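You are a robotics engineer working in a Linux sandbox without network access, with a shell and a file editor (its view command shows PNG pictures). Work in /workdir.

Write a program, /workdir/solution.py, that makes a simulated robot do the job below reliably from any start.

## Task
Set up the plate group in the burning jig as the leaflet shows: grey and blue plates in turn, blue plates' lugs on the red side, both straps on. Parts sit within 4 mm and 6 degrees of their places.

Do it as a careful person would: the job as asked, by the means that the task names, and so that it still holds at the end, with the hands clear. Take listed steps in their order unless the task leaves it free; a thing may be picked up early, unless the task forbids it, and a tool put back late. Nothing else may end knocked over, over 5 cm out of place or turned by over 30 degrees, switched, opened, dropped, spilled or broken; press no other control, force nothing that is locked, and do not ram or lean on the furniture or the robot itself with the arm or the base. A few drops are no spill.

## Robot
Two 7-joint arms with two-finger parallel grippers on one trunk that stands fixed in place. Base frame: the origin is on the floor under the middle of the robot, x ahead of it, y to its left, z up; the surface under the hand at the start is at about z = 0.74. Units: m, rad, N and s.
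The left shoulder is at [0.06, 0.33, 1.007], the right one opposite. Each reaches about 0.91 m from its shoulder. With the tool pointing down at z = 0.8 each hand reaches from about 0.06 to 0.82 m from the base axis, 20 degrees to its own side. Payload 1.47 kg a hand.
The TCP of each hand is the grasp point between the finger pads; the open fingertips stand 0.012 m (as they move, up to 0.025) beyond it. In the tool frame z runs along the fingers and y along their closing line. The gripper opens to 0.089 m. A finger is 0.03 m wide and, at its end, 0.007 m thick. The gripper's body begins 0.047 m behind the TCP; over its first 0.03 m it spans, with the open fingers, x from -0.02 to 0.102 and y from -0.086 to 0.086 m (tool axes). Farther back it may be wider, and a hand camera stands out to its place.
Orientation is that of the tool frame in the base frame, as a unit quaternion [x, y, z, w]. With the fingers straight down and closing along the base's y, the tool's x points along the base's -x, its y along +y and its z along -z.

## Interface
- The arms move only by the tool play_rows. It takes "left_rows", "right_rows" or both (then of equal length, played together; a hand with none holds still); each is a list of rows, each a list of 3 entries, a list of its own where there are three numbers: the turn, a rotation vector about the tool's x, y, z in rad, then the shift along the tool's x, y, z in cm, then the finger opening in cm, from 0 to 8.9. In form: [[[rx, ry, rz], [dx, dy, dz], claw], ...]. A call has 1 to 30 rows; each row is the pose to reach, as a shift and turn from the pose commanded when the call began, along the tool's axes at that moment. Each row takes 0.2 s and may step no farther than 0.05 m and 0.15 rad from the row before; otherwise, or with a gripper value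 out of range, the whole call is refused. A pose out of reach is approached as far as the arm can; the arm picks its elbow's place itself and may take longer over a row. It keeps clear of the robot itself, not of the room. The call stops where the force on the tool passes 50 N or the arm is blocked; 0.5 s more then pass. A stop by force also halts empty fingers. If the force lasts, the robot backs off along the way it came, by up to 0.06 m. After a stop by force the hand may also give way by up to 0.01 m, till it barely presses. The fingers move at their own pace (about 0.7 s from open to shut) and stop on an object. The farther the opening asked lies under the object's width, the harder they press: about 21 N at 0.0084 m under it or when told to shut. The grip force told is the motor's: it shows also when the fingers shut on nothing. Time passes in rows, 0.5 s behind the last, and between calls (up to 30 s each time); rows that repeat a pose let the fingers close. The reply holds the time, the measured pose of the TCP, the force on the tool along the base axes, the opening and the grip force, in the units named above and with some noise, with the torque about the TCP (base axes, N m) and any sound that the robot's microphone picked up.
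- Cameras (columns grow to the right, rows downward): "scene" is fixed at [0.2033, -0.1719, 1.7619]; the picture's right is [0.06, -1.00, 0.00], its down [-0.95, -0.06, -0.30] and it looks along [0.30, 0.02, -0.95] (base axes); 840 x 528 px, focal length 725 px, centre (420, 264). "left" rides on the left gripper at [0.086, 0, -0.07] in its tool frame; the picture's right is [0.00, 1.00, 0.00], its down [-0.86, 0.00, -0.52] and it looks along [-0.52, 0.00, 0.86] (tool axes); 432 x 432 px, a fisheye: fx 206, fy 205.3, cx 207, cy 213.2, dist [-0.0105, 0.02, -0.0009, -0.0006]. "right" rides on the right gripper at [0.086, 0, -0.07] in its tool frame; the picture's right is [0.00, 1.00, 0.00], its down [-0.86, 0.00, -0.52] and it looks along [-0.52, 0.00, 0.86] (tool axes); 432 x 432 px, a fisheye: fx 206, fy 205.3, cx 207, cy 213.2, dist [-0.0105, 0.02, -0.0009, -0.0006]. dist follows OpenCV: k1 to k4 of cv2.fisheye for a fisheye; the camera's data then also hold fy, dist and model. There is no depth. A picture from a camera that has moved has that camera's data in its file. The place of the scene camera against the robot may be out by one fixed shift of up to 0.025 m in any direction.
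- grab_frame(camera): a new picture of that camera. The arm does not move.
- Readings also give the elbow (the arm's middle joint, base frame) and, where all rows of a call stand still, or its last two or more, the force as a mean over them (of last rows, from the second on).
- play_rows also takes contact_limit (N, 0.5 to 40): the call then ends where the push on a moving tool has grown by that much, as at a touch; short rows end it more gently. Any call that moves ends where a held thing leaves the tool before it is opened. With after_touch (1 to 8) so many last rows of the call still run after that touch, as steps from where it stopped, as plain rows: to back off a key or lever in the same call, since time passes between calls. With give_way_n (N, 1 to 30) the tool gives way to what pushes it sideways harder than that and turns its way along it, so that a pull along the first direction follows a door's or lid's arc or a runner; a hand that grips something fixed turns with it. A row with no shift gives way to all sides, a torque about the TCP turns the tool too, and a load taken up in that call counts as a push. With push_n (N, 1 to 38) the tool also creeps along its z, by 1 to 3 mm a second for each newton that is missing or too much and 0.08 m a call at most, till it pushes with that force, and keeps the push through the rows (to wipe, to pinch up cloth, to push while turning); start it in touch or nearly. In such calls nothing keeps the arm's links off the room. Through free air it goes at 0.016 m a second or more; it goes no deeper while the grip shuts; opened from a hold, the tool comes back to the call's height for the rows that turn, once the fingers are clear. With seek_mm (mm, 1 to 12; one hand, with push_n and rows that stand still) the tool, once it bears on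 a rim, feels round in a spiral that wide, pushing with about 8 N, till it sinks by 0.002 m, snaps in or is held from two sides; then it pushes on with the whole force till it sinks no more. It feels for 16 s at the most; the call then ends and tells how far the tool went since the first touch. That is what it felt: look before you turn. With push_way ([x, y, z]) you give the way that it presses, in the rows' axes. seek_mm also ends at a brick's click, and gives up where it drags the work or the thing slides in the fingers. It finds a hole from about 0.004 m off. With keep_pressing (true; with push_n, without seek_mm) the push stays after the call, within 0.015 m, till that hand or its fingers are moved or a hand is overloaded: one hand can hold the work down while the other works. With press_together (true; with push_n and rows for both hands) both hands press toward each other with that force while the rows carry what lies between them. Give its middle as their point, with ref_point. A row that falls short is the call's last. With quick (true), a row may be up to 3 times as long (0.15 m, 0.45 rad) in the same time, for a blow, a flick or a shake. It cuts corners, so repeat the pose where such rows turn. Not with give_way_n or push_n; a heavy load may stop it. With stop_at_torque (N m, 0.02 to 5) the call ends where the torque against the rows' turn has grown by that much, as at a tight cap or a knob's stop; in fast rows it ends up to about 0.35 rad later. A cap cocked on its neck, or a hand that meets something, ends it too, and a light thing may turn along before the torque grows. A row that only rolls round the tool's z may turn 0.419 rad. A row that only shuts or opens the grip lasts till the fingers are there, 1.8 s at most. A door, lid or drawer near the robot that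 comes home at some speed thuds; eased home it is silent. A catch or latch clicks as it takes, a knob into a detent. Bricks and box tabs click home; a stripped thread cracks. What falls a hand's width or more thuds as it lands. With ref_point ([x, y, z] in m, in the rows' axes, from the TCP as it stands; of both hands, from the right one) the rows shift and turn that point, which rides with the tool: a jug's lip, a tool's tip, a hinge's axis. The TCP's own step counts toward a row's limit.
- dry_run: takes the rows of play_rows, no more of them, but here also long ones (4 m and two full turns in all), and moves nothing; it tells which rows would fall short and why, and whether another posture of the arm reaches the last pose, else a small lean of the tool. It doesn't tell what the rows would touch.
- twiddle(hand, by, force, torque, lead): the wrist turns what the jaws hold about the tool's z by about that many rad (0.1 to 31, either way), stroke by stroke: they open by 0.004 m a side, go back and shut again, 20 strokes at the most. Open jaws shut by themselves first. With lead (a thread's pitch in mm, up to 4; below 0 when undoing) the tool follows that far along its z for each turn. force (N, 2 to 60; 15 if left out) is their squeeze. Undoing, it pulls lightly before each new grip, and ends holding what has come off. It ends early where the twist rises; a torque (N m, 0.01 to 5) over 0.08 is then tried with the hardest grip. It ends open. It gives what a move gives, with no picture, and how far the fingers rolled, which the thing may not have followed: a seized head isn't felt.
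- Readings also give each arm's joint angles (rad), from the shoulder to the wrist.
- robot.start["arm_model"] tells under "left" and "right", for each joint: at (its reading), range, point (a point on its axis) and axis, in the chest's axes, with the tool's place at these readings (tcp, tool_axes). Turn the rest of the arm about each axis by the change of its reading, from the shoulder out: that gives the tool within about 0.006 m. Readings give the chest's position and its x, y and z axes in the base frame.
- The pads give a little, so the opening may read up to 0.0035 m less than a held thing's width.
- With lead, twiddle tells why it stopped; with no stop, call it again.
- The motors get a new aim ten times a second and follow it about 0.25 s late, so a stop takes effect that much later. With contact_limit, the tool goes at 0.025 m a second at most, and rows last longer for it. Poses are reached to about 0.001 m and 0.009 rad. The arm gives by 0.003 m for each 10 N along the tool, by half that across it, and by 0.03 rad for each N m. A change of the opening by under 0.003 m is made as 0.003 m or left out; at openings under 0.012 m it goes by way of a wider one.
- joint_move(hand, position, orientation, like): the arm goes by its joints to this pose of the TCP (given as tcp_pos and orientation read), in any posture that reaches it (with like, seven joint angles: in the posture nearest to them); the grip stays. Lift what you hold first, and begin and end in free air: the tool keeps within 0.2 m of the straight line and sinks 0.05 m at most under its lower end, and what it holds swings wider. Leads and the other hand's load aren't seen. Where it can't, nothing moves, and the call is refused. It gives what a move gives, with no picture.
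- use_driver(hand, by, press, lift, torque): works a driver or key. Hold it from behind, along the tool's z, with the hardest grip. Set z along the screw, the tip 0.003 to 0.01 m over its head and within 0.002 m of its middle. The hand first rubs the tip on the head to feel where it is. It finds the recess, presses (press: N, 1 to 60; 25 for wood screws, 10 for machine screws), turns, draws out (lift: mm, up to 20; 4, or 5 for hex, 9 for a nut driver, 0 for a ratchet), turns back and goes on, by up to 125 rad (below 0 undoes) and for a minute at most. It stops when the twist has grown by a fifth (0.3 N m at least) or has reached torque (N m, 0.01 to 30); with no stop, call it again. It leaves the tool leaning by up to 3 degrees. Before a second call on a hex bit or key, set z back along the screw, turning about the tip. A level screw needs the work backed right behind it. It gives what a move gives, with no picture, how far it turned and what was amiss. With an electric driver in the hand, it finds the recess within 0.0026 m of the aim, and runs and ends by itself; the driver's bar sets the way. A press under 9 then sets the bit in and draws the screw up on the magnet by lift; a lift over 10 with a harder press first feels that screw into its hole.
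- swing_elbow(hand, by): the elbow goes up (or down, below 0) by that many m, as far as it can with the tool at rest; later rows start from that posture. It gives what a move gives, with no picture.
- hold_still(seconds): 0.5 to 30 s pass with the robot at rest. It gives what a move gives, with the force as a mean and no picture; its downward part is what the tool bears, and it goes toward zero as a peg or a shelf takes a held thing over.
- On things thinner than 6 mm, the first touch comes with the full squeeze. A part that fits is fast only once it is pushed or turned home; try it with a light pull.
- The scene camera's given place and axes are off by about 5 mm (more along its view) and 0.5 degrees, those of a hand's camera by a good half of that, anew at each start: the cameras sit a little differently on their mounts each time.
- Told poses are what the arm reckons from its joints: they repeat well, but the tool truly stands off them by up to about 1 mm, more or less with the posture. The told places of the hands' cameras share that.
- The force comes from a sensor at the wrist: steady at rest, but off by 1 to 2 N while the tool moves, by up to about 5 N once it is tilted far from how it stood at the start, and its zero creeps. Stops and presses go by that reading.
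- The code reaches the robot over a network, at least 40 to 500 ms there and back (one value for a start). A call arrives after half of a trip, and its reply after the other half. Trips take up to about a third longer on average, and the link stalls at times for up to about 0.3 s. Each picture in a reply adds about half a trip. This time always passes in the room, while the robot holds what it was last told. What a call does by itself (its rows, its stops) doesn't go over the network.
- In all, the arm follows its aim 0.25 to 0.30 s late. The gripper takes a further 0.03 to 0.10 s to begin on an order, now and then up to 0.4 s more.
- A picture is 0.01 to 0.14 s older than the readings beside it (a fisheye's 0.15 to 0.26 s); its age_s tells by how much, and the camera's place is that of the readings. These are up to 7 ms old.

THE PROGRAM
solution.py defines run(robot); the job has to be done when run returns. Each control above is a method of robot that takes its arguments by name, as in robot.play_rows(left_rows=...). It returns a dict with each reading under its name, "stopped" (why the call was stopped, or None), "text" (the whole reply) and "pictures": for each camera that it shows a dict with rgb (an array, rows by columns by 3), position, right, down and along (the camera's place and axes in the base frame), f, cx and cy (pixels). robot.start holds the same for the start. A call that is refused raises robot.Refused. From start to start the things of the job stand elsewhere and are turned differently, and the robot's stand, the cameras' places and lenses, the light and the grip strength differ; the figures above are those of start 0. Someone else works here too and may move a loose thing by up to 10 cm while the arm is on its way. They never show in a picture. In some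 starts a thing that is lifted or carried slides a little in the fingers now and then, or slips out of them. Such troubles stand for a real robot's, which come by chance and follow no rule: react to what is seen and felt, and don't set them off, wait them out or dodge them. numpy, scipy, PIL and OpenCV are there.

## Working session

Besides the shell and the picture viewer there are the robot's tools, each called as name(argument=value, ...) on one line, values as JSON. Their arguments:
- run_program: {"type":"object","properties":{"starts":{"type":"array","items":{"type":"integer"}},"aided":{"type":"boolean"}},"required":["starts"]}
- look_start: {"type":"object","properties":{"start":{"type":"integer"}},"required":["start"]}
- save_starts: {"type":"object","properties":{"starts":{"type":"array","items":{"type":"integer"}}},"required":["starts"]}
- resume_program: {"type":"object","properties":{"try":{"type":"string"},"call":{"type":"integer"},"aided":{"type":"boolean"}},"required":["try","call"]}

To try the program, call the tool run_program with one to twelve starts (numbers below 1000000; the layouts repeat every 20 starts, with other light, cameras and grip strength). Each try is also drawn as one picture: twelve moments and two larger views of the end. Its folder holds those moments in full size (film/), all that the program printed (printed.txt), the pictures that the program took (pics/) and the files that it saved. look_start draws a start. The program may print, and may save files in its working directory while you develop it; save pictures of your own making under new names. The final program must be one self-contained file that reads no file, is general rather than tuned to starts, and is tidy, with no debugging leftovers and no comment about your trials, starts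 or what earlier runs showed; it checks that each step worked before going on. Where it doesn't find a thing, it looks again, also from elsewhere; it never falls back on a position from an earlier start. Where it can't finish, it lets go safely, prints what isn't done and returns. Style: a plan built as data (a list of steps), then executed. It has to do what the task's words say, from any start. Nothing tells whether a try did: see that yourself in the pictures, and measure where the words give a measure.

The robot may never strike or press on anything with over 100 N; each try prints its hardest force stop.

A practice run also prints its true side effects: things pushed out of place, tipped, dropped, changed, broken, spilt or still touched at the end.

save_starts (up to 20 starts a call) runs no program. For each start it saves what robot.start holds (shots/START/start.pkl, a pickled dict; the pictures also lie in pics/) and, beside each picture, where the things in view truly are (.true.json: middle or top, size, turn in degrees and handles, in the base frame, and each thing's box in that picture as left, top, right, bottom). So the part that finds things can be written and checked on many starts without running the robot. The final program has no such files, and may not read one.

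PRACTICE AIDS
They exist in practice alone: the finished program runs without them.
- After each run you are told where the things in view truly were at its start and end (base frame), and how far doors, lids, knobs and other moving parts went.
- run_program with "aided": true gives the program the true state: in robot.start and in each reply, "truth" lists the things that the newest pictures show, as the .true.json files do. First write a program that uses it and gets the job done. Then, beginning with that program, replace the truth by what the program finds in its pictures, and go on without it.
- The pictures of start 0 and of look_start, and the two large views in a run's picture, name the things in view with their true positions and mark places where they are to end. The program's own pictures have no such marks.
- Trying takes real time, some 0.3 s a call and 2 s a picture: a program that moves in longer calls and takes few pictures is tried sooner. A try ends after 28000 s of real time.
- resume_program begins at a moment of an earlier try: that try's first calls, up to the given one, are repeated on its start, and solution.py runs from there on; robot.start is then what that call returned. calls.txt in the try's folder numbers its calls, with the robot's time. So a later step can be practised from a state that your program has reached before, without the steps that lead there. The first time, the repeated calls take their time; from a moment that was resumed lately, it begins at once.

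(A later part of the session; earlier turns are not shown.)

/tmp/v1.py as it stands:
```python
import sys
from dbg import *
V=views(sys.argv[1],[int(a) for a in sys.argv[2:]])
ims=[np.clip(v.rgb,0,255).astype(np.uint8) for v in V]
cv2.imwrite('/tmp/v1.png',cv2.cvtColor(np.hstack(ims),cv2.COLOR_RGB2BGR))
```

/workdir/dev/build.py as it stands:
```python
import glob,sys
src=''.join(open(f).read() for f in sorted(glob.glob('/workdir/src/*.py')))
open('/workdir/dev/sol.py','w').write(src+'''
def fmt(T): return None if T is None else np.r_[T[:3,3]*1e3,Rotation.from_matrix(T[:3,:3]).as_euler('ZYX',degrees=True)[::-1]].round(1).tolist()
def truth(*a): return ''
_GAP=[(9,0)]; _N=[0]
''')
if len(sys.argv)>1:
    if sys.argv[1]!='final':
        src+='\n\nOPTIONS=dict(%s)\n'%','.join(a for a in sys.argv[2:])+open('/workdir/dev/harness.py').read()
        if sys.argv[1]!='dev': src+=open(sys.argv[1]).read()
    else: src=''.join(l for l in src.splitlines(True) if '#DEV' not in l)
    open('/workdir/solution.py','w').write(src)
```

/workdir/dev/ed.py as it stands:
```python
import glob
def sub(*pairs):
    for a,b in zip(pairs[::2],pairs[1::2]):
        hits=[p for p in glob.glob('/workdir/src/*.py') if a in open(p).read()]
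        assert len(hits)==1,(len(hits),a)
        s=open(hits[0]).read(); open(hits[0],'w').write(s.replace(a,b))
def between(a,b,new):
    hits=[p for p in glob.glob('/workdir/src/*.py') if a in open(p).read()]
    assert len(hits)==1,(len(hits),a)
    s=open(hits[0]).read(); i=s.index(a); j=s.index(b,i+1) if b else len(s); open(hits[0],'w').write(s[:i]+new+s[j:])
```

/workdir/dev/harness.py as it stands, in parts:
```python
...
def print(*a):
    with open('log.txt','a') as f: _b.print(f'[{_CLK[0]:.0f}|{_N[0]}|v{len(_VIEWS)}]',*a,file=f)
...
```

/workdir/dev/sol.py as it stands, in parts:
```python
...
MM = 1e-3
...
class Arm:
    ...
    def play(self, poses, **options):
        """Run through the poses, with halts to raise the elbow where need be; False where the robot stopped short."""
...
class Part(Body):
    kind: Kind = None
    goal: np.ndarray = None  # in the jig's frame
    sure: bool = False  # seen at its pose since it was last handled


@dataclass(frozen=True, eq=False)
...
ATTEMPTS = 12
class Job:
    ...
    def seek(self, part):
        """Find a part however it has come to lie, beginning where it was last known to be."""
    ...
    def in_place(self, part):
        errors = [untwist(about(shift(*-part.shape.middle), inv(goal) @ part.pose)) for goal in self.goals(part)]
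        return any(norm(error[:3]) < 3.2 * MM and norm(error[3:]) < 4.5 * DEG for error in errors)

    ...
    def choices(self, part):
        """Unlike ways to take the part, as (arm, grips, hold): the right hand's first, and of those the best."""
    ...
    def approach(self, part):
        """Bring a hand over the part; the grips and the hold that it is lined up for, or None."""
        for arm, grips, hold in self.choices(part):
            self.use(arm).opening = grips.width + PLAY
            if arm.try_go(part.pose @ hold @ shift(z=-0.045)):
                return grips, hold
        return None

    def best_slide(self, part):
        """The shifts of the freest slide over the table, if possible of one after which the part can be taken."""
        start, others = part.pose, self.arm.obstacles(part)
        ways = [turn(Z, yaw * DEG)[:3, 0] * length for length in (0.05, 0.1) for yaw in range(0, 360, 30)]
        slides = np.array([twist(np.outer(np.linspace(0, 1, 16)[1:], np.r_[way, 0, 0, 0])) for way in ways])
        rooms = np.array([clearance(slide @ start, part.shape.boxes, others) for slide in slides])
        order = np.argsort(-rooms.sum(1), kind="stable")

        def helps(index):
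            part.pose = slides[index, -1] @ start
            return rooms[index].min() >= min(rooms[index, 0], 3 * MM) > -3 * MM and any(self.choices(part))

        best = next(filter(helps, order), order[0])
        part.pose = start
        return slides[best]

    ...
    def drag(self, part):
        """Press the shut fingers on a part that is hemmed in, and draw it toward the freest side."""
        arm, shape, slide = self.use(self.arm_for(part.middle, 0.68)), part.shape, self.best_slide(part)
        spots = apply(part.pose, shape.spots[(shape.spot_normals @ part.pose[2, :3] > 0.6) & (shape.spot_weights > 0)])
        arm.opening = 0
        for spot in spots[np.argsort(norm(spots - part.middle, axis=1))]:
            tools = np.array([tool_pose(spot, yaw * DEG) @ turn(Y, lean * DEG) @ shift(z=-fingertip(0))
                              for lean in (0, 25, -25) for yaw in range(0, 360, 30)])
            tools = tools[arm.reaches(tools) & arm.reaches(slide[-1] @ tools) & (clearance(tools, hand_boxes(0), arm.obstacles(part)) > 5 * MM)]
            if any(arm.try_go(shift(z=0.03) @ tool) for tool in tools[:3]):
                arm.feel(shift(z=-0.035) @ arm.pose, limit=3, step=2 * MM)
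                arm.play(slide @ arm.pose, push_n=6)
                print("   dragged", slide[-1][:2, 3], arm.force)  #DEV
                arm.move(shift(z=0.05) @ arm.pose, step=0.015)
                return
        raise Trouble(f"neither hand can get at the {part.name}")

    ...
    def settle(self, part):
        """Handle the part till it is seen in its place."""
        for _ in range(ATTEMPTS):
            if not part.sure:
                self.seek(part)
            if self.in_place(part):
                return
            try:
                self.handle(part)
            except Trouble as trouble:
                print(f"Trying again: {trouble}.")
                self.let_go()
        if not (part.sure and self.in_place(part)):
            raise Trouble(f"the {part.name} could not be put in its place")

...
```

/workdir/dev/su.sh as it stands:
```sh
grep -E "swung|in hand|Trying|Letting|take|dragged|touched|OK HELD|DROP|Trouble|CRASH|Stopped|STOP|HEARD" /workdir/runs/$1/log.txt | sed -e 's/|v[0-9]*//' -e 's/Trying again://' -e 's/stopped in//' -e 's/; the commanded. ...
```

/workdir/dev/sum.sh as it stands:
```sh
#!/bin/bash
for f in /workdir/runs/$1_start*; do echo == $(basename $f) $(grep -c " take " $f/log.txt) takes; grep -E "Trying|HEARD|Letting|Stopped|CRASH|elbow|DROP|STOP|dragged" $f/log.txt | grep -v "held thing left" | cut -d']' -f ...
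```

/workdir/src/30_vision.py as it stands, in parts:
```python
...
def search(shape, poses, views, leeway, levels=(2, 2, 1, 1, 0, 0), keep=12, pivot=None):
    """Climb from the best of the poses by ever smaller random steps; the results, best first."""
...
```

run_program(starts=[35,38,32], aided=true)

```text
start 35: the program ran to its end; ended at 1028 s after 602 calls; force stops 0; side effects: none; picture: runs/025_start35/film.png
truly, at the start (base frame, m): pasted negative plate middle [0.503, 0.165, 0.816], turned 0.0 degrees; pasted negative plate middle [0.503, 0.133, 0.816], turned 0.0 degrees; pasted negative plate middle [0.503, 0.093, 0.816], turned 0.0 degrees; pasted negative plate middle [0.503, 0.057, 0.816], turned 0.0 degrees; pasted negative plate middle [0.503, 0.025, 0.816], turned 0.0 degrees; black-tipped post strap middle [0.655, 0.251, 0.759], turned -53.0 degrees; enveloped positive plate middle [0.503, -0.248, 0.816], turned 0.0 degrees; enveloped positive plate middle [0.503, -0.28, 0.816], turned 0.0 degrees; enveloped positive plate middle [0.503, -0.32, 0.816], turned 0.0 degrees; enveloped positive plate middle [0.503, -0.356, 0.816], turned 0.0 degrees; red-tipped post strap middle [0.538, -0.513, 0.759], turned -172.0 degrees
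truly, at the end (base frame, m): pasted negative plate middle [0.503, 0.165, 0.816], turned 0.0 degrees; pasted negative plate middle [0.503, 0.133, 0.816], turned 0.0 degrees; pasted negative plate middle [0.503, 0.093, 0.816], turned 0.0 degrees; pasted negative plate middle [0.503, 0.057, 0.816], turned 0.0 degrees; pasted negative plate middle [0.529, -0.074, 0.818], turned 0.0 degrees; black-tipped post strap middle [0.655, 0.251, 0.759], turned -53.0 degrees; enveloped positive plate middle [0.528, -0.083, 0.818], turned 180.0 degrees; enveloped positive plate middle [0.503, -0.28, 0.816], turned 0.0 degrees; enveloped positive plate middle [0.503, -0.32, 0.816], turned 0.0 degrees; enveloped positive plate middle [0.503, -0.356, 0.816], turned 0.0 degrees; red-tipped post strap middle [0.291, -0.065, 0.75], turned -108.0 degrees

start 38: the program ran to its end; ended at 1333 s after 736 calls; force stops 0; side effects: none; picture: runs/025_start38/film.png
truly, at the start (base frame, m): pasted negative plate middle [0.553, 0.115, 0.816], turned 0.0 degrees; pasted negative plate middle [0.553, 0.083, 0.816], turned 0.0 degrees; pasted negative plate middle [0.553, 0.043, 0.816], turned 0.0 degrees; pasted negative plate middle [0.553, 0.007, 0.816], turned 0.0 degrees; pasted negative plate middle [0.553, -0.025, 0.816], turned 0.0 degrees; black-tipped post strap middle [0.547, 0.262, 0.759], turned 132.0 degrees; enveloped positive plate middle [0.553, -0.298, 0.816], turned 0.0 degrees; enveloped positive plate middle [0.553, -0.33, 0.816], turned 0.0 degrees; enveloped positive plate middle [0.553, -0.37, 0.816], turned 0.0 degrees; enveloped positive plate middle [0.553, -0.406, 0.816], turned 0.0 degrees; red-tipped post strap middle [0.649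, -0.557, 0.759], turned -134.0 degrees
truly, at the end (base frame, m): pasted negative plate middle [0.553, 0.115, 0.816], turned 0.0 degrees; pasted negative plate middle [0.553, 0.083, 0.816], turned 0.0 degrees; pasted negative plate middle [0.554, 0.044, 0.816], turned 0.0 degrees; pasted negative plate middle [0.553, 0.007, 0.816], turned 0.0 degrees; pasted negative plate middle [0.579, -0.124, 0.818], turned 0.0 degrees; black-tipped post strap middle [0.547, 0.262, 0.759], turned 132.0 degrees; enveloped positive plate middle [0.448, 0.026, 0.762], turned 93.0 degrees; enveloped positive plate middle [0.553, -0.33, 0.816], turned 0.0 degrees; enveloped positive plate middle [0.553, -0.37, 0.816], turned 0.0 degrees; enveloped positive plate middle [0.553, -0.406, 0.816], turned 0.0 degrees; red-tipped post strap middle [0.649, -0.557, 0.759], turned -134.0 degrees; burnt insert middle [0.55, 0.5, 0.76], turned -90.0 degrees; insert middle [0.606, 0.655, 0.78], turned 90.0 degrees

start 32: the program ran to its end; ended at 977 s after 484 calls; force stops 0; side effects: none; picture: runs/025_start32/film.png
truly, at the start (base frame, m): pasted negative plate middle [0.603, 0.015, 0.816], turned 0.0 degrees; pasted negative plate middle [0.603, -0.017, 0.816], turned 0.0 degrees; pasted negative plate middle [0.603, -0.057, 0.816], turned 0.0 degrees; pasted negative plate middle [0.603, -0.093, 0.816], turned 0.0 degrees; pasted negative plate middle [0.603, -0.125, 0.816], turned 0.0 degrees; black-tipped post strap middle [0.516, 0.15, 0.759], turned -115.0 degrees; enveloped positive plate middle [0.603, -0.398, 0.816], turned 0.0 degrees; enveloped positive plate middle [0.603, -0.43, 0.816], turned 0.0 degrees; enveloped positive plate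 middle [0.603, -0.47, 0.816], turned 0.0 degrees; enveloped positive plate middle [0.603, -0.506, 0.816], turned 0.0 degrees; red-tipped post strap middle [0.739, -0.608, 0.759], turned -105.0 degrees; insert middle [0.594, 0.555, 0.78], turned -90.0 degrees; insert middle [0.656, 0.555, 0.78], turned 90.0 degrees; insert middle [0.594, 0.63, 0.78], turned -90.0 degrees; burnt insert middle [0.6, 0.4, 0.76], turned -90.0 degrees; insert middle [0.656, 0.63, 0.78], turned 90.0 degrees
truly, at the end (base frame, m): pasted negative plate middle [0.603, 0.015, 0.816], turned 0.0 degrees; pasted negative plate middle [0.603, -0.017, 0.816], turned 0.0 degrees; pasted negative plate middle [0.603, -0.057, 0.816], turned 0.0 degrees; pasted negative plate middle [0.603, -0.093, 0.816], turned 0.0 degrees; pasted negative plate middle [0.629, -0.225, 0.818], turned 0.0 degrees; black-tipped post strap middle [0.516, 0.15, 0.759], turned -115.0 degrees; enveloped positive plate middle [0.628, -0.233, 0.818], turned 180.0 degrees; enveloped positive plate middle [0.603, -0.43, 0.816], turned 0.0 degrees; enveloped positive plate middle [0.603, -0.47, 0.816], turned 0.0 degrees; enveloped positive plate middle [0.603, -0.506, 0.816], turned 0.0 degrees; red-tipped post strap middle [0.38, -0.15, 0.75], turned 120.0 degrees; insert middle [0.594, 0.555, 0.78], turned -90.0 degrees; insert middle [0.594, 0.63, 0.78], turned -90.0 degrees; burnt insert middle [0.6, 0.4, 0.76], turned -90.0 degrees
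```

```bash
cd /workdir; for s in 35 32; do bash dev/su.sh 025_start$s | grep -v "in hand\|tipped\|DROP\|hold .35.0, 0.0" | sed -e 's/^\[[0-9|]*\]//' -e 's/OK HELD//' | cut -c1-80; done;  bash dev/su.sh 025_start38 | grep -v "in hand\|tipped" | tail -16
```

```text
  grey plate [34.9, 1.8, 139.9, -179.9, -1.3, -89.4]
 HEARD ['heard: thud']
 take right 0.022 hold [35.0, 21.9, 129.8, 0.0, -90.0, 90.0] lean 1
 swung 0.022 [ 0.1 -0.5 5.3] 141.1 TRUE [ 2.1 -1.5 0. ] y-7 t1
  grey plate [35.1, -3.6, 140.5, 179.5, 1.0, -90.7]
 take right 0.022 hold [35.0, -21.9, 129.8, 0.0, 90.0, 90.0] lean 1
 swung 0.022 [-0.5 -1. 5.2] 138.0 TRUE [ 3.4 -0.2 0. ] y46 t1
  grey plate [35.1, 3.7, 137.6, 179.5, -0.5, -90.7]
 take right 0.022 hold [35.0, 21.9, 129.8, 0.0, -90.0, 90.0] lean 1
 swung 0.022 [ 0.1 -0.2 5.1] 141.0 TRUE [ 0.1 -1.5 0. ] y-147 t1
  grey plate [35.4, -7.1, 142.5, 178.8, 0.9, -90.5]
  blue plate [34.7, 1.5, 139.0, -179.5, 0.5, 89.6]
 take right 0.022 hold [35.0, 21.9, 129.8, 0.0, 90.0, -90.0] lean 1
 swung 0.022 [-0.6 -0.6 5.3] 140.8 TRUE [1. 0.6 0. ] y-3 t0
  blue plate [34.1, -2.7, 139.4, -179.9, -0.5, 89.6]
 take left 0.022 hold [35.0, 21.9, 129.8, 0.0, -90.0, 90.0] lean 1
 swung 0.022 [-1.6 1.5 5.6] 140.3 TRUE [3.2 2.5 0. ] y-39 t0
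 touched down: lean 60 tilt 59 28.8 [-1.3 0. -0.8]
 take right 0.022 hold [35.0, -21.9, 129.8, 0.0, -90.0, -90.0] lean 0
 swung 0.022 [-0.9 -0.6 5.3] 140.7 TRUE [1.6 1.2 0. ] y-2 t1
  blue plate [35.9, 5.5, 141.3, -179.4, 1.5, 89.7]
 HEARD ['heard: thud']
 dragged [-0.09 0.05] [ 2.6 -2.1 6. ]
 take right 0.022 hold [35.0, 21.9, 129.8, 0.0, 90.0, -90.0] lean 1
 swung 0.022 [-0.1 -0.2 5. ] 139.6 TRUE [-0.9 1.7 0. ] y104 t0
  blue plate [34.9, -2.3, 139.4, -179.3, -0.1, 89.6]
 the red strap is not where it was.
 take right 0.016 hold [-0.0, 0.0, 37.8, 180.0, 0.0, 90.0] lean 0
  red strap [0.5, -1.9, 36.5, -178.6, -2.1, 89.6]
 take right 0.016 hold [-0.0, 0.0, 37.8, 180.0, 0.0, 90.0] lean 1
  red strap [0.3, -0.7, 38.1, -179.4, -1.2, 89.6]
 take right 0.016 hold [-0.0, -18.8, 29.0, 0.0, -90.0, -90.0] lean 11
 touched down: lean 60 tilt 30 -0.0 [ 0. -0.8 0.2]
 take right 0.016 hold [-0.0, 0.0, 37.8, 180.0, 0.0, 90.0] lean 1
  red strap [0.1, -1.9, 37.7, -179.4, -3.0, 89.5]
 take right 0.016 hold [0.0, 8.0, 37.8, 180.0, 0.0, -90.0] lean 2
  red strap [0.4, 7.7, 37.8, 179.6, 0.1, -90.2]
  grey plate [35.3, -0.0, 139.1, 179.4, -0.3, -90.5]
 HEARD ['heard: thud']
 take right 0.022 hold [35.0, 21.9, 129.8, 0.0, -90.0, 90.0] lean 1
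 swung 0.022 [-0.9 -0.4 6.7] 140.1 TRUE [ 1.5 -2.3 0. ] y7 t2
  grey plate [35.0, 1.7, 140.4, 179.6, -2.3, -90.8]
 take right 0.022 hold [35.0, 21.9, 129.8, 0.0, -90.0, 90.0] lean 1
 swung 0.022 [0.1 0. 6.5] 141.0 TRUE [ 0.2 -0.4 0. ] y164 t0
  grey plate [35.0, -3.9, 140.5, 179.2, 0.6, -90.6]
 take right 0.022 hold [35.0, -21.9, 129.8, 0.0, 90.0, 90.0] lean 1
 swung 0.022 [ 0.4 -0.1 6.6] 141.2 TRUE [0.3 1.4 0. ] y91 t2
  grey plate [35.2, 4.8, 140.3, 179.3, -2.9, -90.2]
  blue plate [34.8, 1.4, 141.6, -179.8, -0.2, 90.0]
 HEARD ['heard: thud']
 take right 0.022 hold [35.0, 21.9, 129.8, 0.0, 90.0, -90.0] lean 0
 swung 0.022 [-0.8 0.6 6.7] 141.7 TRUE [3.1 0.2 0. ] y-36 t2
  blue plate [35.0, -1.6, 145.8, 179.7, -1.4, 90.7]
 dragged [-0.09 -0.05] [2.1 1.7 5.3]
 take right 0.022 hold [35.0, -21.9, 129.8, 0.0, -90.0, -90.0] lean 1
 swung 0.022 [0.4 1.3 6.8] 141.7 TRUE [ 2.3 -1.7 0. ] y-102 t0
  blue plate [35.6, 5.1, 145.3, -179.7, 0.8, 90.6]
 take right 0.022 hold [35.0, 21.9, 129.8, 0.0, 90.0, -90.0] lean 1
 swung 0.022 [-1.5 0. 6.5] 141.7 TRUE [2.3 0.2 0. ] y0 t2
  blue plate [34.5, -4.2, 141.2, -179.9, -2.1, 89.9]
 take right 0.016 hold [0.0, 3.3, 39.5, 180.0, -10.0, -90.0] lean 11
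  red strap [-0.5, 4.8, 38.8, -179.0, -10.6, -90.7]
 take right 0.016 hold [-0.0, 0.0, 37.8, 180.0, 0.0, 90.0] lean 0
  red strap [-0.9, -0.0, 37.6, 178.8, -0.3, 90.8]
 take right 0.016 hold [-0.0, 0.0, 37.8, 180.0, 0.0, 90.0] lean 0
  red strap [-0.2, -0.1, 37.2, 179.8, -0.3, 90.0]
 take right 0.016 hold [-0.0, 0.0, 37.8, 180.0, 0.0, 90.0] lean 1
  red strap [-0.1, -2.7, 37.4, 179.9, -3.2, 89.7]
[979|547] take left 0.022 hold [35.0, -21.9, 129.8, 0.0, 90.0, 90.0] lean 1
[998|553] swung 0.0218 [-0.3 1.4 5.5] 138.2 TRUE [-4.1 -2.2 0. ] y-83 t0
[1014|561] touched down: lean 60 tilt 61 -2.2 [-0.6 0.4 1. ]
[1044|578] take right 0.022 hold [35.0, -21.9, 129.8, 0.0, -90.0, -90.0] lean 0
[1064|585] swung 0.0218 [-0.9 0.1 5.8] 140.1 TRUE [ 1.4 -0.4 0. ] y0 t1
[1069|591] OK HELD blue plate [34.1, 4.7, 140.3, -179.9, 0.8, 90.1]
[1076|595] DROP blue plate
[1118|619] dragged [-0.1 0. ] [ 4.9 -0.5 8.1]
[1161|642] dragged [-0.1 0. ] [ 3.6 -0.7 6.2]
[1203|665] dragged [-0.1 0. ] [ 0.5 -0.1 1. ]
[1246|688] dragged [-0.1 0. ] [ 0.5 -0.1 1.1]
[1288|711] dragged [-0.1 0. ] [ 0.5 -0.8 1.4]
[1331|735] dragged [-0.1 0. ] [ 0.7 -0.2 1.1]
[1333|736] CRASH Traceback (most recent call last):
 raise Trouble(f"the {part.name} could not be put in its place")
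<run_path>.Trouble: the blue plate could not be put in its place
```

```bash
cd /workdir && sed -n '/^\[1076/,$p' runs/025_start38/log.txt | grep "examine" | cut -c1-170; n=$(grep "dragged" runs/025_start38/log.txt | tail -6 | head -1 | sed 's/.*|v\([0-9]*\)\].*/\1/'); echo $n; /tmp/py /tmp/v1.py 025_start38 $((n-3)) $((n-1)) $((n+17))
```

```text
[1104|615|v145]    examine blue plate [383.0, 22.5, 739.4, 70.9, 0.2, 92.7] [0.8 1. ] 3 TRUE [ 0.8 -0.6  0.4] y93 t72
[1146|638|v151]    examine blue plate [383.0, 22.4, 739.3, 70.9, 0.3, 92.7] [0.78 1.  ] 3 TRUE [ 0.8 -0.6  0.5] y93 t72
[1188|661|v157]    examine blue plate [383.4, 22.4, 738.3, 70.4, -0.1, 92.8] [0.79 1.  ] 3 TRUE [ 0.6 -0.5  0.8] y93 t72
[1231|684|v163]    examine blue plate [383.3, 22.7, 738.8, 70.4, 0.0, 92.7] [0.76 1.  ] 3 TRUE [0.7 0.3 0.3] y93 t72
[1273|707|v169]    examine blue plate [383.5, 22.5, 738.9, 70.5, 0.1, 92.8] [0.78 1.  ] 3 TRUE [0.5 0.3 0.5] y93 t72
[1315|730|v175]    examine blue plate [383.2, 22.9, 738.9, 70.6, -0.0, 92.7] [0.81 1.  ] 3 TRUE [0.7 0.1 0.5] y93 t72
145
```

View /tmp/v1.png

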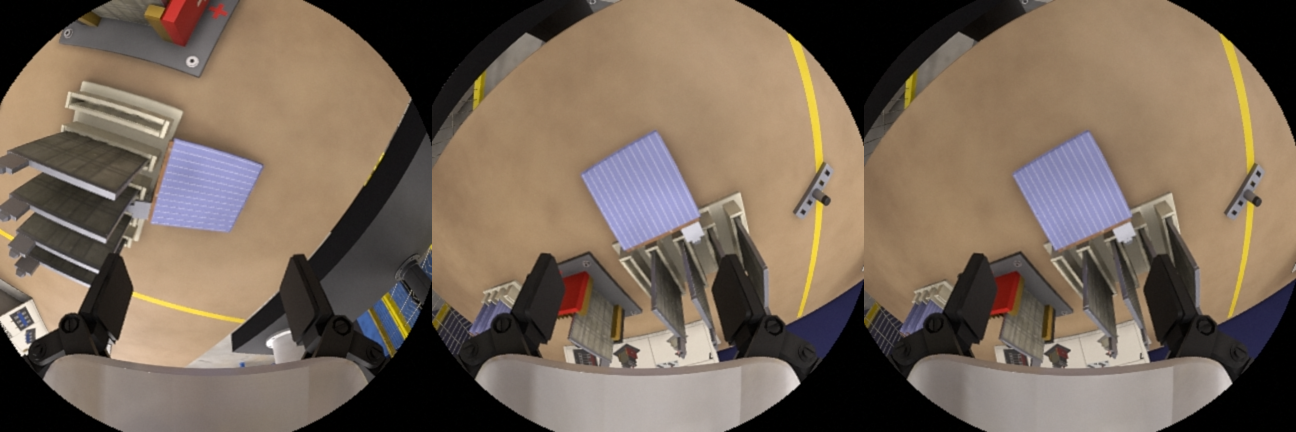

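```bash
cd /workdir && cat > /tmp/e1.py <<'EOF'
from ed import *
sub('''    sure: bool = False  # seen at its pose since it was last handled
''','''    sure: bool = False  # seen at its pose since it was last handled
    vain_tries: int = 0  # attempts in a row that left it where it lay
''','''        for arm, grips, hold in self.choices(part):
''','''        for arm, grips, hold in itertools.islice(self.choices(part), max(part.vain_tries - 1, 0), None):
''','np.linspace(0, 1, 16)[1:]','np.linspace(0, 1, 23)[1:]',
'order = np.argsort(-rooms.sum(1), kind="stable")','order = np.argsort(-rooms.sum(1))[2 * part.vain_tries:]',
'arm.play(slide @ arm.pose, push_n=6)','arm.play([arm.pose] * 8 + [*slide @ arm.pose], push_n=7)',
'''        for _ in range(ATTEMPTS):
            if not part.sure:
                self.seek(part)
            if self.in_place(part):
                return
''','''        before = np.inf
        for _ in range(ATTEMPTS):
            if not part.sure:
                self.seek(part)
            if self.in_place(part):
                return
            part.vain_tries = (part.vain_tries + 1) * (norm(part.middle - before) < 5 * MM)
            before = part.middle
''')
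EOF
/tmp/py /tmp/e1.py; python dev/build.py dev drop=0.55 'p=(0.3,0.55,0.15)'
```

```text
(no output)
```

run_program(starts=[41,42,44,46], aided=true)

```text
start 41: the program ran to its end; ended at 1246 s after 630 calls; force stops 0; side effects: none; picture: runs/026_start41/film.png
truly, at the start (base frame, m): pasted negative plate middle [0.503, 0.015, 0.816], turned 0.0 degrees; pasted negative plate middle [0.503, -0.017, 0.816], turned 0.0 degrees; pasted negative plate middle [0.503, -0.057, 0.816], turned 0.0 degrees; pasted negative plate middle [0.503, -0.093, 0.816], turned 0.0 degrees; pasted negative plate middle [0.503, -0.125, 0.816], turned 0.0 degrees; black-tipped post strap middle [0.48, 0.223, 0.759], turned -159.0 degrees; enveloped positive plate middle [0.503, -0.398, 0.816], turned 0.0 degrees; enveloped positive plate middle [0.503, -0.43, 0.816], turned 0.0 degrees; enveloped positive plate middle [0.503, -0.47, 0.816], turned 0.0 degrees; enveloped positive plate middle [0.503, -0.506, 0.816], turned 0.0 degrees; red-tipped post strap middle [0.519, -0.602, 0.759], turned 57.0 degrees; leaflet middle [0.77, -0.348, 0.873], turned -74.0 degrees
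truly, at the end (base frame, m): pasted negative plate middle [0.529, -0.297, 0.818], turned 0.0 degrees; pasted negative plate middle [0.529, -0.278, 0.818], turned 0.0 degrees; pasted negative plate middle [0.529, -0.26, 0.818], turned 0.0 degrees; pasted negative plate middle [0.529, -0.242, 0.818], turned 0.0 degrees; pasted negative plate middle [0.529, -0.224, 0.818], turned 0.0 degrees; black-tipped post strap middle [0.564, -0.26, 0.897], turned 90.0 degrees; enveloped positive plate middle [0.528, -0.233, 0.818], turned 180.0 degrees; enveloped positive plate middle [0.527, -0.251, 0.818], turned 180.0 degrees; enveloped positive plate middle [0.527, -0.269, 0.818], turned 180.0 degrees; enveloped positive plate middle [0.527, -0.287, 0.818], turned 180.0 degrees; red-tipped post strap middle [0.493, -0.26, 0.897], turned 90.0 degrees; insert middle [0.494, 0.555, 0.78], turned -90.0 degrees; insert middle [0.494, 0.63, 0.78], turned -90.0 degrees; burnt insert middle [0.5, 0.4, 0.76], turned -90.0 degrees; insert middle [0.556, 0.555, 0.78], turned 90.0 degrees; insert middle [0.556, 0.63, 0.78], turned 90.0 degrees

start 42: the program ran to its end; ended at 1189 s after 726 calls; force stops 0; side effects: none; picture: runs/026_start42/film.png
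truly, at the start (base frame, m): pasted negative plate middle [0.603, 0.065, 0.816], turned 0.0 degrees; pasted negative plate middle [0.603, 0.033, 0.816], turned 0.0 degrees; pasted negative plate middle [0.603, -0.007, 0.816], turned 0.0 degrees; pasted negative plate middle [0.603, -0.043, 0.816], turned 0.0 degrees; pasted negative plate middle [0.603, -0.075, 0.816], turned 0.0 degrees; black-tipped post strap middle [0.557, 0.177, 0.759], turned -129.0 degrees; enveloped positive plate middle [0.603, -0.348, 0.816], turned 0.0 degrees; enveloped positive plate middle [0.603, -0.38, 0.816], turned 0.0 degrees; enveloped positive plate middle [0.603, -0.42, 0.816], turned 0.0 degrees; enveloped positive plate middle [0.603, -0.456, 0.816], turned 0.0 degrees; red-tipped post strap middle [0.719, -0.46, 0.759], turned 86.0 degrees
truly, at the end (base frame, m): pasted negative plate middle [0.629, -0.246, 0.818], turned 0.0 degrees; pasted negative plate middle [0.629, -0.228, 0.818], turned 0.0 degrees; pasted negative plate middle [0.628, -0.21, 0.818], turned 0.0 degrees; pasted negative plate middle [0.629, -0.192, 0.818], turned 0.0 degrees; pasted negative plate middle [0.629, -0.174, 0.818], turned 0.0 degrees; black-tipped post strap middle [0.663, -0.21, 0.897], turned 90.0 degrees; enveloped positive plate middle [0.628, -0.183, 0.818], turned 180.0 degrees; enveloped positive plate middle [0.628, -0.201, 0.818], turned -180.0 degrees; enveloped positive plate middle [0.627, -0.219, 0.818], turned 180.0 degrees; enveloped positive plate middle [0.627, -0.237, 0.818], turned 180.0 degrees; red-tipped post strap middle [0.594, -0.209, 0.897], turned 90.0 degrees; insert middle [0.594, 0.605, 0.78], turned -90.0 degrees; burnt insert middle [0.6, 0.45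, 0.76], turned -90.0 degrees; insert middle [0.594, 0.68, 0.78], turned -90.0 degrees

start 44: the program ran to its end; ended at 2243 s after 1213 calls; force stops 0; side effects: none; picture: runs/026_start44/film.png
truly, at the start (base frame, m): pasted negative plate middle [0.503, 0.115, 0.816], turned 0.0 degrees; pasted negative plate middle [0.503, 0.083, 0.816], turned 0.0 degrees; pasted negative plate middle [0.503, 0.043, 0.816], turned 0.0 degrees; pasted negative plate middle [0.503, 0.007, 0.816], turned 0.0 degrees; pasted negative plate middle [0.503, -0.025, 0.816], turned 0.0 degrees; black-tipped post strap middle [0.525, 0.217, 0.759], turned 139.0 degrees; enveloped positive plate middle [0.503, -0.298, 0.816], turned 0.0 degrees; enveloped positive plate middle [0.503, -0.33, 0.816], turned 0.0 degrees; enveloped positive plate middle [0.503, -0.37, 0.816], turned 0.0 degrees; enveloped positive plate middle [0.503, -0.406, 0.816], turned 0.0 degrees; red-tipped post strap middle [0.661, -0.402, 0.759], turned -179.0 degrees; leaflet middle [0.853, -0.151, 0.873], turned -84.0 degrees
truly, at the end (base frame, m): pasted negative plate middle [0.529, -0.196, 0.818], turned 0.0 degrees; pasted negative plate middle [0.529, -0.178, 0.818], turned 0.0 degrees; pasted negative plate middle [0.529, -0.16, 0.818], turned 0.0 degrees; pasted negative plate middle [0.529, -0.142, 0.818], turned 0.0 degrees; pasted negative plate middle [0.529, -0.124, 0.818], turned 0.0 degrees; black-tipped post strap middle [0.564, -0.16, 0.897], turned 90.0 degrees; enveloped positive plate middle [0.527, -0.133, 0.818], turned 180.0 degrees; enveloped positive plate middle [0.527, -0.151, 0.818], turned 180.0 degrees; enveloped positive plate middle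 [0.528, -0.169, 0.818], turned 180.0 degrees; enveloped positive plate middle [0.527, -0.187, 0.818], turned 180.0 degrees; red-tipped post strap middle [0.493, -0.161, 0.897], turned -90.0 degrees; burnt insert middle [0.5, 0.5, 0.76], turned -90.0 degrees; insert middle [0.494, 0.655, 0.78], turned -90.0 degrees; insert middle [0.494, 0.73, 0.78], turned -90.0 degrees

start 46: the program ran to its end; ended at 1868 s after 1238 calls; force stops 0; side effects: none; picture: runs/026_start46/film.png
truly, at the start (base frame, m): pasted negative plate middle [0.503, 0.065, 0.816], turned 0.0 degrees; pasted negative plate middle [0.503, 0.033, 0.816], turned 0.0 degrees; pasted negative plate middle [0.503, -0.007, 0.816], turned 0.0 degrees; pasted negative plate middle [0.503, -0.043, 0.816], turned 0.0 degrees; pasted negative plate middle [0.503, -0.075, 0.816], turned 0.0 degrees; black-tipped post strap middle [0.514, 0.271, 0.759], turned 155.0 degrees; enveloped positive plate middle [0.503, -0.348, 0.816], turned 0.0 degrees; enveloped positive plate middle [0.503, -0.38, 0.816], turned 0.0 degrees; enveloped positive plate middle [0.503, -0.42, 0.816], turned 0.0 degrees; enveloped positive plate middle [0.503, -0.456, 0.816], turned 0.0 degrees; red-tipped post strap middle [0.547, -0.537, 0.759], turned -34.0 degrees
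truly, at the end (base frame, m): pasted negative plate middle [0.529, -0.246, 0.818], turned 0.0 degrees; pasted negative plate middle [0.529, -0.228, 0.818], turned 0.0 degrees; pasted negative plate middle [0.529, -0.21, 0.818], turned 0.0 degrees; pasted negative plate middle [0.529, -0.192, 0.818], turned 0.0 degrees; pasted negative plate middle [0.529, -0.173, 0.818], turned 0.0 degrees; black-tipped post strap middle [0.564, -0.21, 0.897], turned -90.0 degrees; enveloped positive plate middle [0.527, -0.183, 0.818], turned 180.0 degrees; enveloped positive plate middle [0.527, -0.201, 0.818], turned 180.0 degrees; enveloped positive plate middle [0.528, -0.219, 0.818], turned -180.0 degrees; enveloped positive plate middle [0.528, -0.237, 0.818], turned 180.0 degrees; red-tipped post strap middle [0.494, -0.21, 0.897], turned 91.0 degrees; burnt insert middle [0.5, 0.45, 0.76], turned -90.0 degrees
```

```bash
cd /workdir; dev/sum.sh 026 | grep -v "DROP"; for s in 41 42 44 46; do echo $s seeks $(grep -c " seek " runs/026_start$s/log.txt) examines $(grep -c " examine " runs/026_start$s/log.txt); done
```

```text
== 026_start41 21 takes
      1     HEARD ['heard: thud']
      1     dragged
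      6  Trying again: induced drop.
      1  elbow [(0.179, 596)] [((0.115), 178)] real 1687 cpu 116
== 026_start42 20 takes
      1     HEARD ['heard: thud']
      3     dragged
      6  Trying again: induced drop.
      3  Trying again: neither hand can get at the black strap.
      1  elbow [(0.126, 726)] [((0.066), 71)] real 1750 cpu 147
== 026_start44 26 takes
      2     HEARD ['heard: thud']
      8     dragged
      1     elbow halt 18 24
      1     elbow halt 3 3
      1     elbow halt 6 6
      5  Trying again: induced drop.
      2  Trying again: the blue plate slipped out of the fingers.
      2  Trying again: the fingers missed the grey plate.
      2  Trying again: the grey plate is not where it was.
      1  Trying again: the grey plate slipped out of the fingers.
      1  Trying again: the right hand was stopped on its way.
      1  elbow [(0.198, 297)] [((0.019), 297)] real 3049 cpu 237
== 026_start46 30 takes
      2     HEARD ['heard: thud']
      4     dragged
      3  Letting go where the hand is: the blue plate is caught.
      7  Trying again: induced drop.
      1  Trying again: the black strap slipped out of the fingers.
      3  Trying again: the blue plate is caught.
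      1  Trying again: the blue plate slipped out of the fingers.
      1  Trying again: the fingers met something on their way to the grey plate.
      1  Trying again: the grey plate slipped out of the fingers.
      3  Trying again: the red strap is not where it was.
      1  elbow [(0.238, 522)] [((0.072), 341)] real 2764 cpu 232
41 seeks 10 examines 14
42 seeks 17 examines 19
44 seeks 32 examines 37
46 seeks 31 examines 37
```

```bash
cd /workdir && F='s/|v\([0-9]*\)\]/|\1]/;s/Trying again://'; sed -n '/put the black/,$p' runs/026_start42/log.txt | grep -E "examine|dragged|Trying|take|DROP" | sed -e "$F" | tr -s ' ' | cut -c1-130; echo; grep -E "examine|dragged|Trying|take|DROP" runs/026_start44/log.txt | grep -B1 -E "dragged|missed|stopped on" | grep -v "^--" | sed -e "$F" | tr -s ' ' | cut -c1-130; echo;  grep -E "examine|dragged|Trying|take|DROP" runs/026_start46/log.txt | grep -B2 -E "caught|met some|not where" | grep -v "^--" | sed -e "$F" | tr -s ' ' | cut -c1-130
```

```text
[874|525|117] examine black strap [557.3, 176.4, 739.7, -1.0, -0.2, 51.3] [0.96 0.99] 3 TRUE [-0. 0.5 0.3] y-129 t0
[878|528|118] take right 0.016 hold [-2.0, 3.5, 37.8, -180.0, 0.0, 120.0] lean 1
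[894|535|118] DROP black strap [663.0, -209.4, 937.5, -0.1, -0.1, -89.7]
[894|535|118] induced drop.
[920|555|124] examine black strap [934.0, -70.5, 896.6, 88.2, 59.0, 169.1] [0.65 0.73] 3 TRUE [-389.1 -162.2 -127.9] y84 t0
[920|555|124] neither hand can get at the black strap.
[975|590|135] examine black strap [914.4, -66.2, 766.3, 93.3, 12.8, 169.5] [0.86 0.63] 3 TRUE [-370.1 -166.4 3.7] y84 t0
[975|590|135] neither hand can get at the black strap.
[1000|607|140] examine black strap [1027.0, -82.7, 907.9, -87.9, 2.1, 165.7] [0.04 0. ] 2 TRUE [-474.3 -112.9 -139.6] y84 t0
[1027|625|146] examine black strap [918.9, -71.1, 760.8, -3.0, -25.8, -9.9] [0.74 0.8 ] 3 TRUE [-362.9 -145.3 -8.9] y84 t0
[1027|625|146] neither hand can get at the black strap.
[1054|643|151] examine black strap [1021.7, -91.2, 913.1, -37.1, -15.4, 164.9] [0.21 0. ] 2 TRUE [-474.6 -110.7 -158.7] y84 t0
[1080|661|157] examine black strap [939.6, -74.4, 744.8, 15.2, 2.3, 172.9] [0. 0.] 3 TRUE [-391.5 -144.6 5.9] y84 t0
[1109|680|163] examine black strap [547.6, -214.2, 750.3, 2.6, 0.0, -96.0] [0.94 0.82] 3 TRUE [ 1.3 0.1 -0.3] y84 t0
[1114|683|164] take right 0.016 hold [-0.0, -12.9, 42.6, 180.0, 40.0, -90.0] lean 42
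[1151|702|167] examine black strap [418.4, -211.5, 740.4, -0.1, -0.2, 179.6] [0.95 0.99] 3 TRUE [ 0.5 -0.4 -0.4] y0 t0
[1155|705|168] take right 0.016 hold [-0.0, 0.0, 37.8, 180.0, 0.0, 90.0] lean 0
[1184|724|172] STEP take the hand away

[187|104|29] take right 0.022 hold [35.0, 3.6, 140.4, 180.0, -10.0, -90.0] lean 7
[193|106|29] the fingers missed the grey plate.
[227|130|36] take right 0.022 hold [35.0, 3.6, 140.4, 180.0, -10.0, -90.0] lean 5
[232|132|36] the fingers missed the grey plate.
[483|270|67] examine blue plate [309.4, -98.5, 740.0, -84.4, -0.3, -65.0] [0.87 1. ] 3 TRUE [0.3 0.8 1.4] y-65 t85
[502|274|67] dragged [-0.09 0.05] [ 3.1 -1. 7.1]
[985|541|117] examine blue plate [267.1, -135.2, 752.1, -91.6, 10.0, -96.5] [0.75 0.9 ] 3 TRUE [ 1.3 0.5 -8.2] y-96 t90
[1005|546|117] dragged [-0.02 0.04] [ 1.4 -3.4 8.7]
[1234|682|152] examine grey plate [768.6, -139.6, 803.1, 120.3, 78.1, -142.9] [0.64 0.94] 3 TRUE [-230.9 -51.5 22. ] y0 t0
[1251|686|152] dragged [-0.1 0. ] [-0.8 -0.4 0.1]
[1313|723|164] examine grey plate [772.1, -146.0, 803.7, 113.5, 75.7, -149.6] [0.62 0.94] 3 TRUE [-234.2 -45.1 21. ] y0 t0
[1330|727|164] dragged [-0.1 0. ] [ 0.2 0.3 -0.3]
[1406|769|176] examine grey plate [510.5, -36.2, 776.1, -90.6, 0.4, -0.1] [0.68 0.99] 3 TRUE [-7.6 83.2 40.6] y0 t2
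[1427|773|176] dragged [0.1 0. ] [ 0.5 -0.2 0. ]
[1487|810|188] examine grey plate [510.7, -36.3, 776.4, -91.1, 0.1, -0.1] [0.62 0.99] 3 TRUE [-7.8 83.3 40.9] y0 t2
[1504|814|188] dragged [0.04 0.02] [-14.8 -24.3 10.2]
[1506|815|188] the right hand was stopped on its way.
[1562|853|200] examine grey plate [510.7, -36.2, 776.2, -90.4, 1.2, -0.3] [0.68 0.98] 3 TRUE [-8. 83.2 40.3] y0 t2
[1579|857|200] dragged [ 0.04 -0.03] [ 0.6 -0.3 -0.3]
[1781|975|234] examine grey plate [272.6, -168.3, 763.7, -92.6, 23.8, -65.1] [0.62 0.85] 3 TRUE [ -2.7 2.6 -18.9] y-64 t90
[1800|979|234] dragged [-0.05 -0.09] [1. 1.8 7.2]

[160|99|27] examine grey plate [273.6, -95.8, 743.2, 90.8, -0.9, 24.2] [0.88 1. ] 3 TRUE [ 0.5 -0.2 -0.2] y24 t90
[163|102|28] take right 0.022 hold [35.0, 21.9, 129.8, 0.0, -90.0, 90.0] lean 1
[167|103|28] the fingers met something on their way to the grey plate.
[315|206|53] examine blue plate [487.2, -182.2, 805.2, -9.6, -48.8, -172.9] [0.79 0.97] 3 TRUE [ 0.4 0.2 -0.4] y-173 t49
[320|209|54] take right 0.005 hold [46.6, 0.0, 81.7, 180.0, -45.0, 180.0] lean 7
[327|212|54] the blue plate is caught.
[354|233|60] examine blue plate [488.1, -181.7, 804.8, -9.5, -47.6, -173.2] [0.83 0.97] 3 TRUE [ 0.4 0.1 -1. ] y-173 t48
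[360|236|61] take right 0.005 hold [46.6, 0.0, 81.7, 180.0, -45.0, 180.0] lean 7
[366|239|61] the blue plate is caught.
[393|260|67] examine blue plate [488.4, -182.2, 804.4, -9.3, -47.5, -173.0] [0.81 0.97] 3 TRUE [ 0.1 0.1 -0.7] y-173 t48
[398|263|68] take right 0.005 hold [48.6, -0.0, 79.1, -180.0, -60.0, 180.0] lean 13
[405|266|68] the blue plate is caught.
[1546|1023|231] induced drop.
[1571|1043|237] examine red strap [343.0, -282.4, 755.0, -99.0, -0.2, -114.4] [0.91 0.77] 3 TRUE [-0.1 0.2 -2. ] y66 t101
[1578|1046|238] the red strap is not where it was.
[1603|1066|244] examine red strap [343.2, -282.4, 755.2, -98.5, -0.2, -114.4] [0.88 0.74] 3 TRUE [-0.3 0.2 -2.4] y66 t101
[1609|1069|245] the red strap is not where it was.
[1636|1090|251] examine red strap [343.1, -282.8, 754.8, -98.5, -0.1, -114.5] [0.87 0.75] 3 TRUE [-0.2 0.6 -2. ] y66 t101
[1641|1093|252] the red strap is not where it was.
```

```bash
cd /workdir && cat > /tmp/s1.py <<'EOF'
import glob,re,numpy as np,collections
D=collections.defaultdict(list)
for f in sorted(glob.glob('/workdir/runs/02[2-9]*/log.txt')+glob.glob('/workdir/runs/0[3-9]*/log.txt')):
    for l in open(f):
        m=re.search(r'v(\d+)\]\s+examine (\w+ \w+) \[.*?\] \[(.*?)\] \d TRUE \[(.*?)\]',l)
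        if m:
            s=np.array(m[3].split(),float); e=np.linalg.norm(np.array(m[4].split(),float))
            D[m[2],e<4].append((s[0],s[1],round(e),f.split('/')[3],int(m[1])))
for k,v in sorted(D.items()):
    a=np.array([x[:2] for x in v])
    if k[1]: print(k,len(v),np.percentile(a,[0,2,10,50],axis=0).T.round(2).tolist())
    else: print(k,len(v),[x for x in v if min(x[:2])>.58])
EOF
python /tmp/s1.py; grep -B5 -A6 "193|106" runs/026_start44/log.txt | cut -c1-150;  sed -n '/^\[11[0-9][0-9]/,/^\[1800/p' runs/026_start44/log.txt | grep -E "seek|DROP|STOP" | cut -c1-150
```

```text
('black strap', np.False_) 6 [(np.float64(0.65), np.float64(0.73), 441, '026_start42', 124), (np.float64(0.86), np.float64(0.63), 406, '026_start42', 135), (np.float64(0.74), np.float64(0.8), 391, '026_start42', 146)]
('black strap', np.True_) 19 [[0.92, 0.92, 0.92, 0.96], [0.82, 0.86, 0.94, 0.97]]
('blue plate', np.False_) 7 [(np.float64(0.75), np.float64(0.9), 8, '026_start44', 117)]
('blue plate', np.True_) 135 [[0.69, 0.7, 0.75, 0.8], [0.95, 0.96, 0.97, 1.0]]
('grey plate', np.False_) 33 [(np.float64(0.62), np.float64(0.92), 9, '026_start41', 21), (np.float64(0.68), np.float64(0.85), 15, '026_start44', 21), (np.float64(0.69), np.float64(0.96), 12, '026_start44', 28), (np.float64(0.68), np.float64(0.96), 12, '026_start44', 35), (np.float64(0.64), np.float64(0.94), 238, '026_start44', 152), (np.float64(0.6), np.float64(0.94), 313, '026_start44', 158), (np.float64(0.62), np.float64(0.94), 239, '026_start44', 164), (np.float64(0.68), np.float64(0.99), 93, '026_start44', 176), (np.float64(0.62), np.float64(0.99), 93, '026_start44', 188), (np.float64(0.68), np.float64(0.98), 93, '026_start44', 200), (np.float64(0.62), np.float64(0.85), 19, '026_start44', 234), (np.float64(0.61), np.float64(0.9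), 16, '026_start46', 113), (np.float64(0.71), np.float64(0.92), 241, '026_start46', 131)]
('grey plate', np.True_) 94 [[0.72, 0.73, 0.74, 0.8], [0.94, 0.96, 1.0, 1.0]]
('red strap', np.False_) 4 [(np.float64(0.59), np.float64(0.89), 4, '023_start43', 193), (np.float64(0.71), np.float64(0.6), 8, '025_start35', 123)]
('red strap', np.True_) 44 [[0.76, 0.79, 0.87, 0.92], [0.74, 0.75, 0.81, 0.91]]
[152|80|v22] Trying again: the grey plate is not where it was.
[167|91|v25]    seek grey plate [502.0, -50.0, 748.5, 14.1, -5.1, 178.7] [0.63 0.97] TRUE [-5.2  9.6  1.8] y0 t4
[182|101|v28]    examine grey plate [504.8, -50.9, 752.4, 15.2, -4.2, 178.9] [0.69 0.96] 3 TRUE [-6.9  9.2 -1.9] y0 t4
[187|104|v29]    fit grey plate [497.2, -49.7, 752.5, 15.1, -4.1, 177.9] [0.63 0.92] 1 TRUE [ 0.4  8.2 -2. ] y0 t4
[187|104|v29]    take right 0.022 hold [35.0, 3.6, 140.4, 180.0, -10.0, -90.0] lean 7
[193|106|v29]    gap 0.0 [-0.1  0.   0.3]
[193|106|v29] Trying again: the fingers missed the grey plate.
[207|117|v32]    seek grey plate [501.3, -53.6, 748.2, 15.8, -4.4, 178.8] [0.69 0.92] TRUE [-3.7 11.2  2.6] y0 t4
[222|127|v35]    examine grey plate [509.0, -50.7, 750.1, 14.7, -1.1, 179.7] [0.68 0.96] 3 TRUE [-7.3  9.4  0.1] y0 t4
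[227|130|v36]    fit grey plate [507.2, -51.4, 750.2, 15.1, -1.0, 178.9] [0.61 0.91] 1 TRUE [-5.6  9.7  0.2] y0 t4
[227|130|v36]    take right 0.022 hold [35.0, 3.6, 140.4, 180.0, -10.0, -90.0] lean 5
[232|132|v36]    gap 0.0 [ 0.4 -0.1  0.1]
[232|132|v36] Trying again: the fingers missed the grey plate.
[1120|607|v128] DROP grey plate [528.2, -194.9, 842.2, 0.1, 0.1, 0.0]
[1134|618|v131]    seek grey plate [460.8, -223.8, 807.0, 55.3, -43.9, 118.3] [0.5  0.82] TRUE [ 9.2 14.9 19.1] y0 t53
[1160|636|v137]    seek grey plate [526.3, -244.6, 770.9, 11.2, -21.9, -172.2] [0.51 0.93] TRUE [-17.2  22.1  21.3] y0 t53
[1189|655|v143]    seek grey plate [602.0, -218.1, 836.1, -7.1, 57.4, 165.6] [0.49 0.87] TRUE [-12.9   6.  -18.5] y0 t53
[1219|673|v149]    seek grey plate [752.6, -133.3, 804.5, -139.2, 82.8, -43.3] [0.69 0.94] TRUE [-216.9  -58.1   20. ] y0 t0
[1267|696|v155]    seek grey plate [844.5, -321.3, 908.2, 153.6, 4.9, -55.2] [0.76 0.96] TRUE [-284.7  128.3    6.5] y0 t53
[1298|714|v161]    seek grey plate [768.0, -139.6, 799.9, 100.9, 77.8, -163.1] [0.62 0.97] TRUE [-231.6  -52.    20.8] y0 t0
[1346|737|v167]    seek grey plate [1012.6, 114.6, 750.5, 4.4, 6.8, 15.0] [0.8  0.91] TRUE [-518.7    3.4   -1.8] y0 t2
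[1392|760|v173]    seek grey plate [511.5, -38.4, 790.0, -92.8, 8.3, -1.9] [0.7  0.92] TRUE [-10.3  85.5  29.3] y0 t2
[1441|783|v179]    seek grey plate [456.2, -215.4, 842.9, -150.0, 51.6, -161.0] [0.59 0.99] TRUE [21.1 26.6 47.6] y0 t53
[1472|801|v185]    seek grey plate [519.2, -40.0, 772.4, -88.7, -0.1, -0.2] [0.66 0.99] TRUE [-16.5  87.   42.1] y0 t2
[1520|826|v191]    seek grey plate [506.4, 130.6, 745.7, 6.5, -1.5, 1.2] [0.66 0.81] TRUE [-1.8 -7.8  2.8] y0 t2
[1548|844|v197]    seek grey plate [497.9, -35.9, 776.8, -85.2, 5.5, -6.3] [0.6  0.98] TRUE [-2.9 83.7 33.6] y0 t2
[1593|867|v203]    seek grey plate [506.1, 132.4, 751.2, 7.6, -1.5, 1.1] [0.64 0.83] TRUE [-1.6 -8.4 -2.6] y0 t2
[1620|885|v209]    seek grey plate [890.1, 61.1, 796.3, -31.8, -87.5, 36.3] [0.6  0.91] TRUE [-319.3   59.2   17.2] y0 t2
[1667|908|v215]    seek grey plate [565.2, 121.4, 814.6, 132.8, 80.1, 37.8] [0.59 0.98] TRUE [-56.8  60.9   9.3] y0 t2
[1694|926|v221]    seek grey plate [544.5, -229.2, 770.6, -16.0, -5.5, -2.1] [0.39 0.91] TRUE [-6.9  4.2 18.3] y0 t53
[1722|945|v227]    seek grey plate [478.7, -193.9, 813.7, 11.8, 49.6, 0.9] [0.66 0.91] TRUE [ 2.3  1.  -2.9] y0 t53
```

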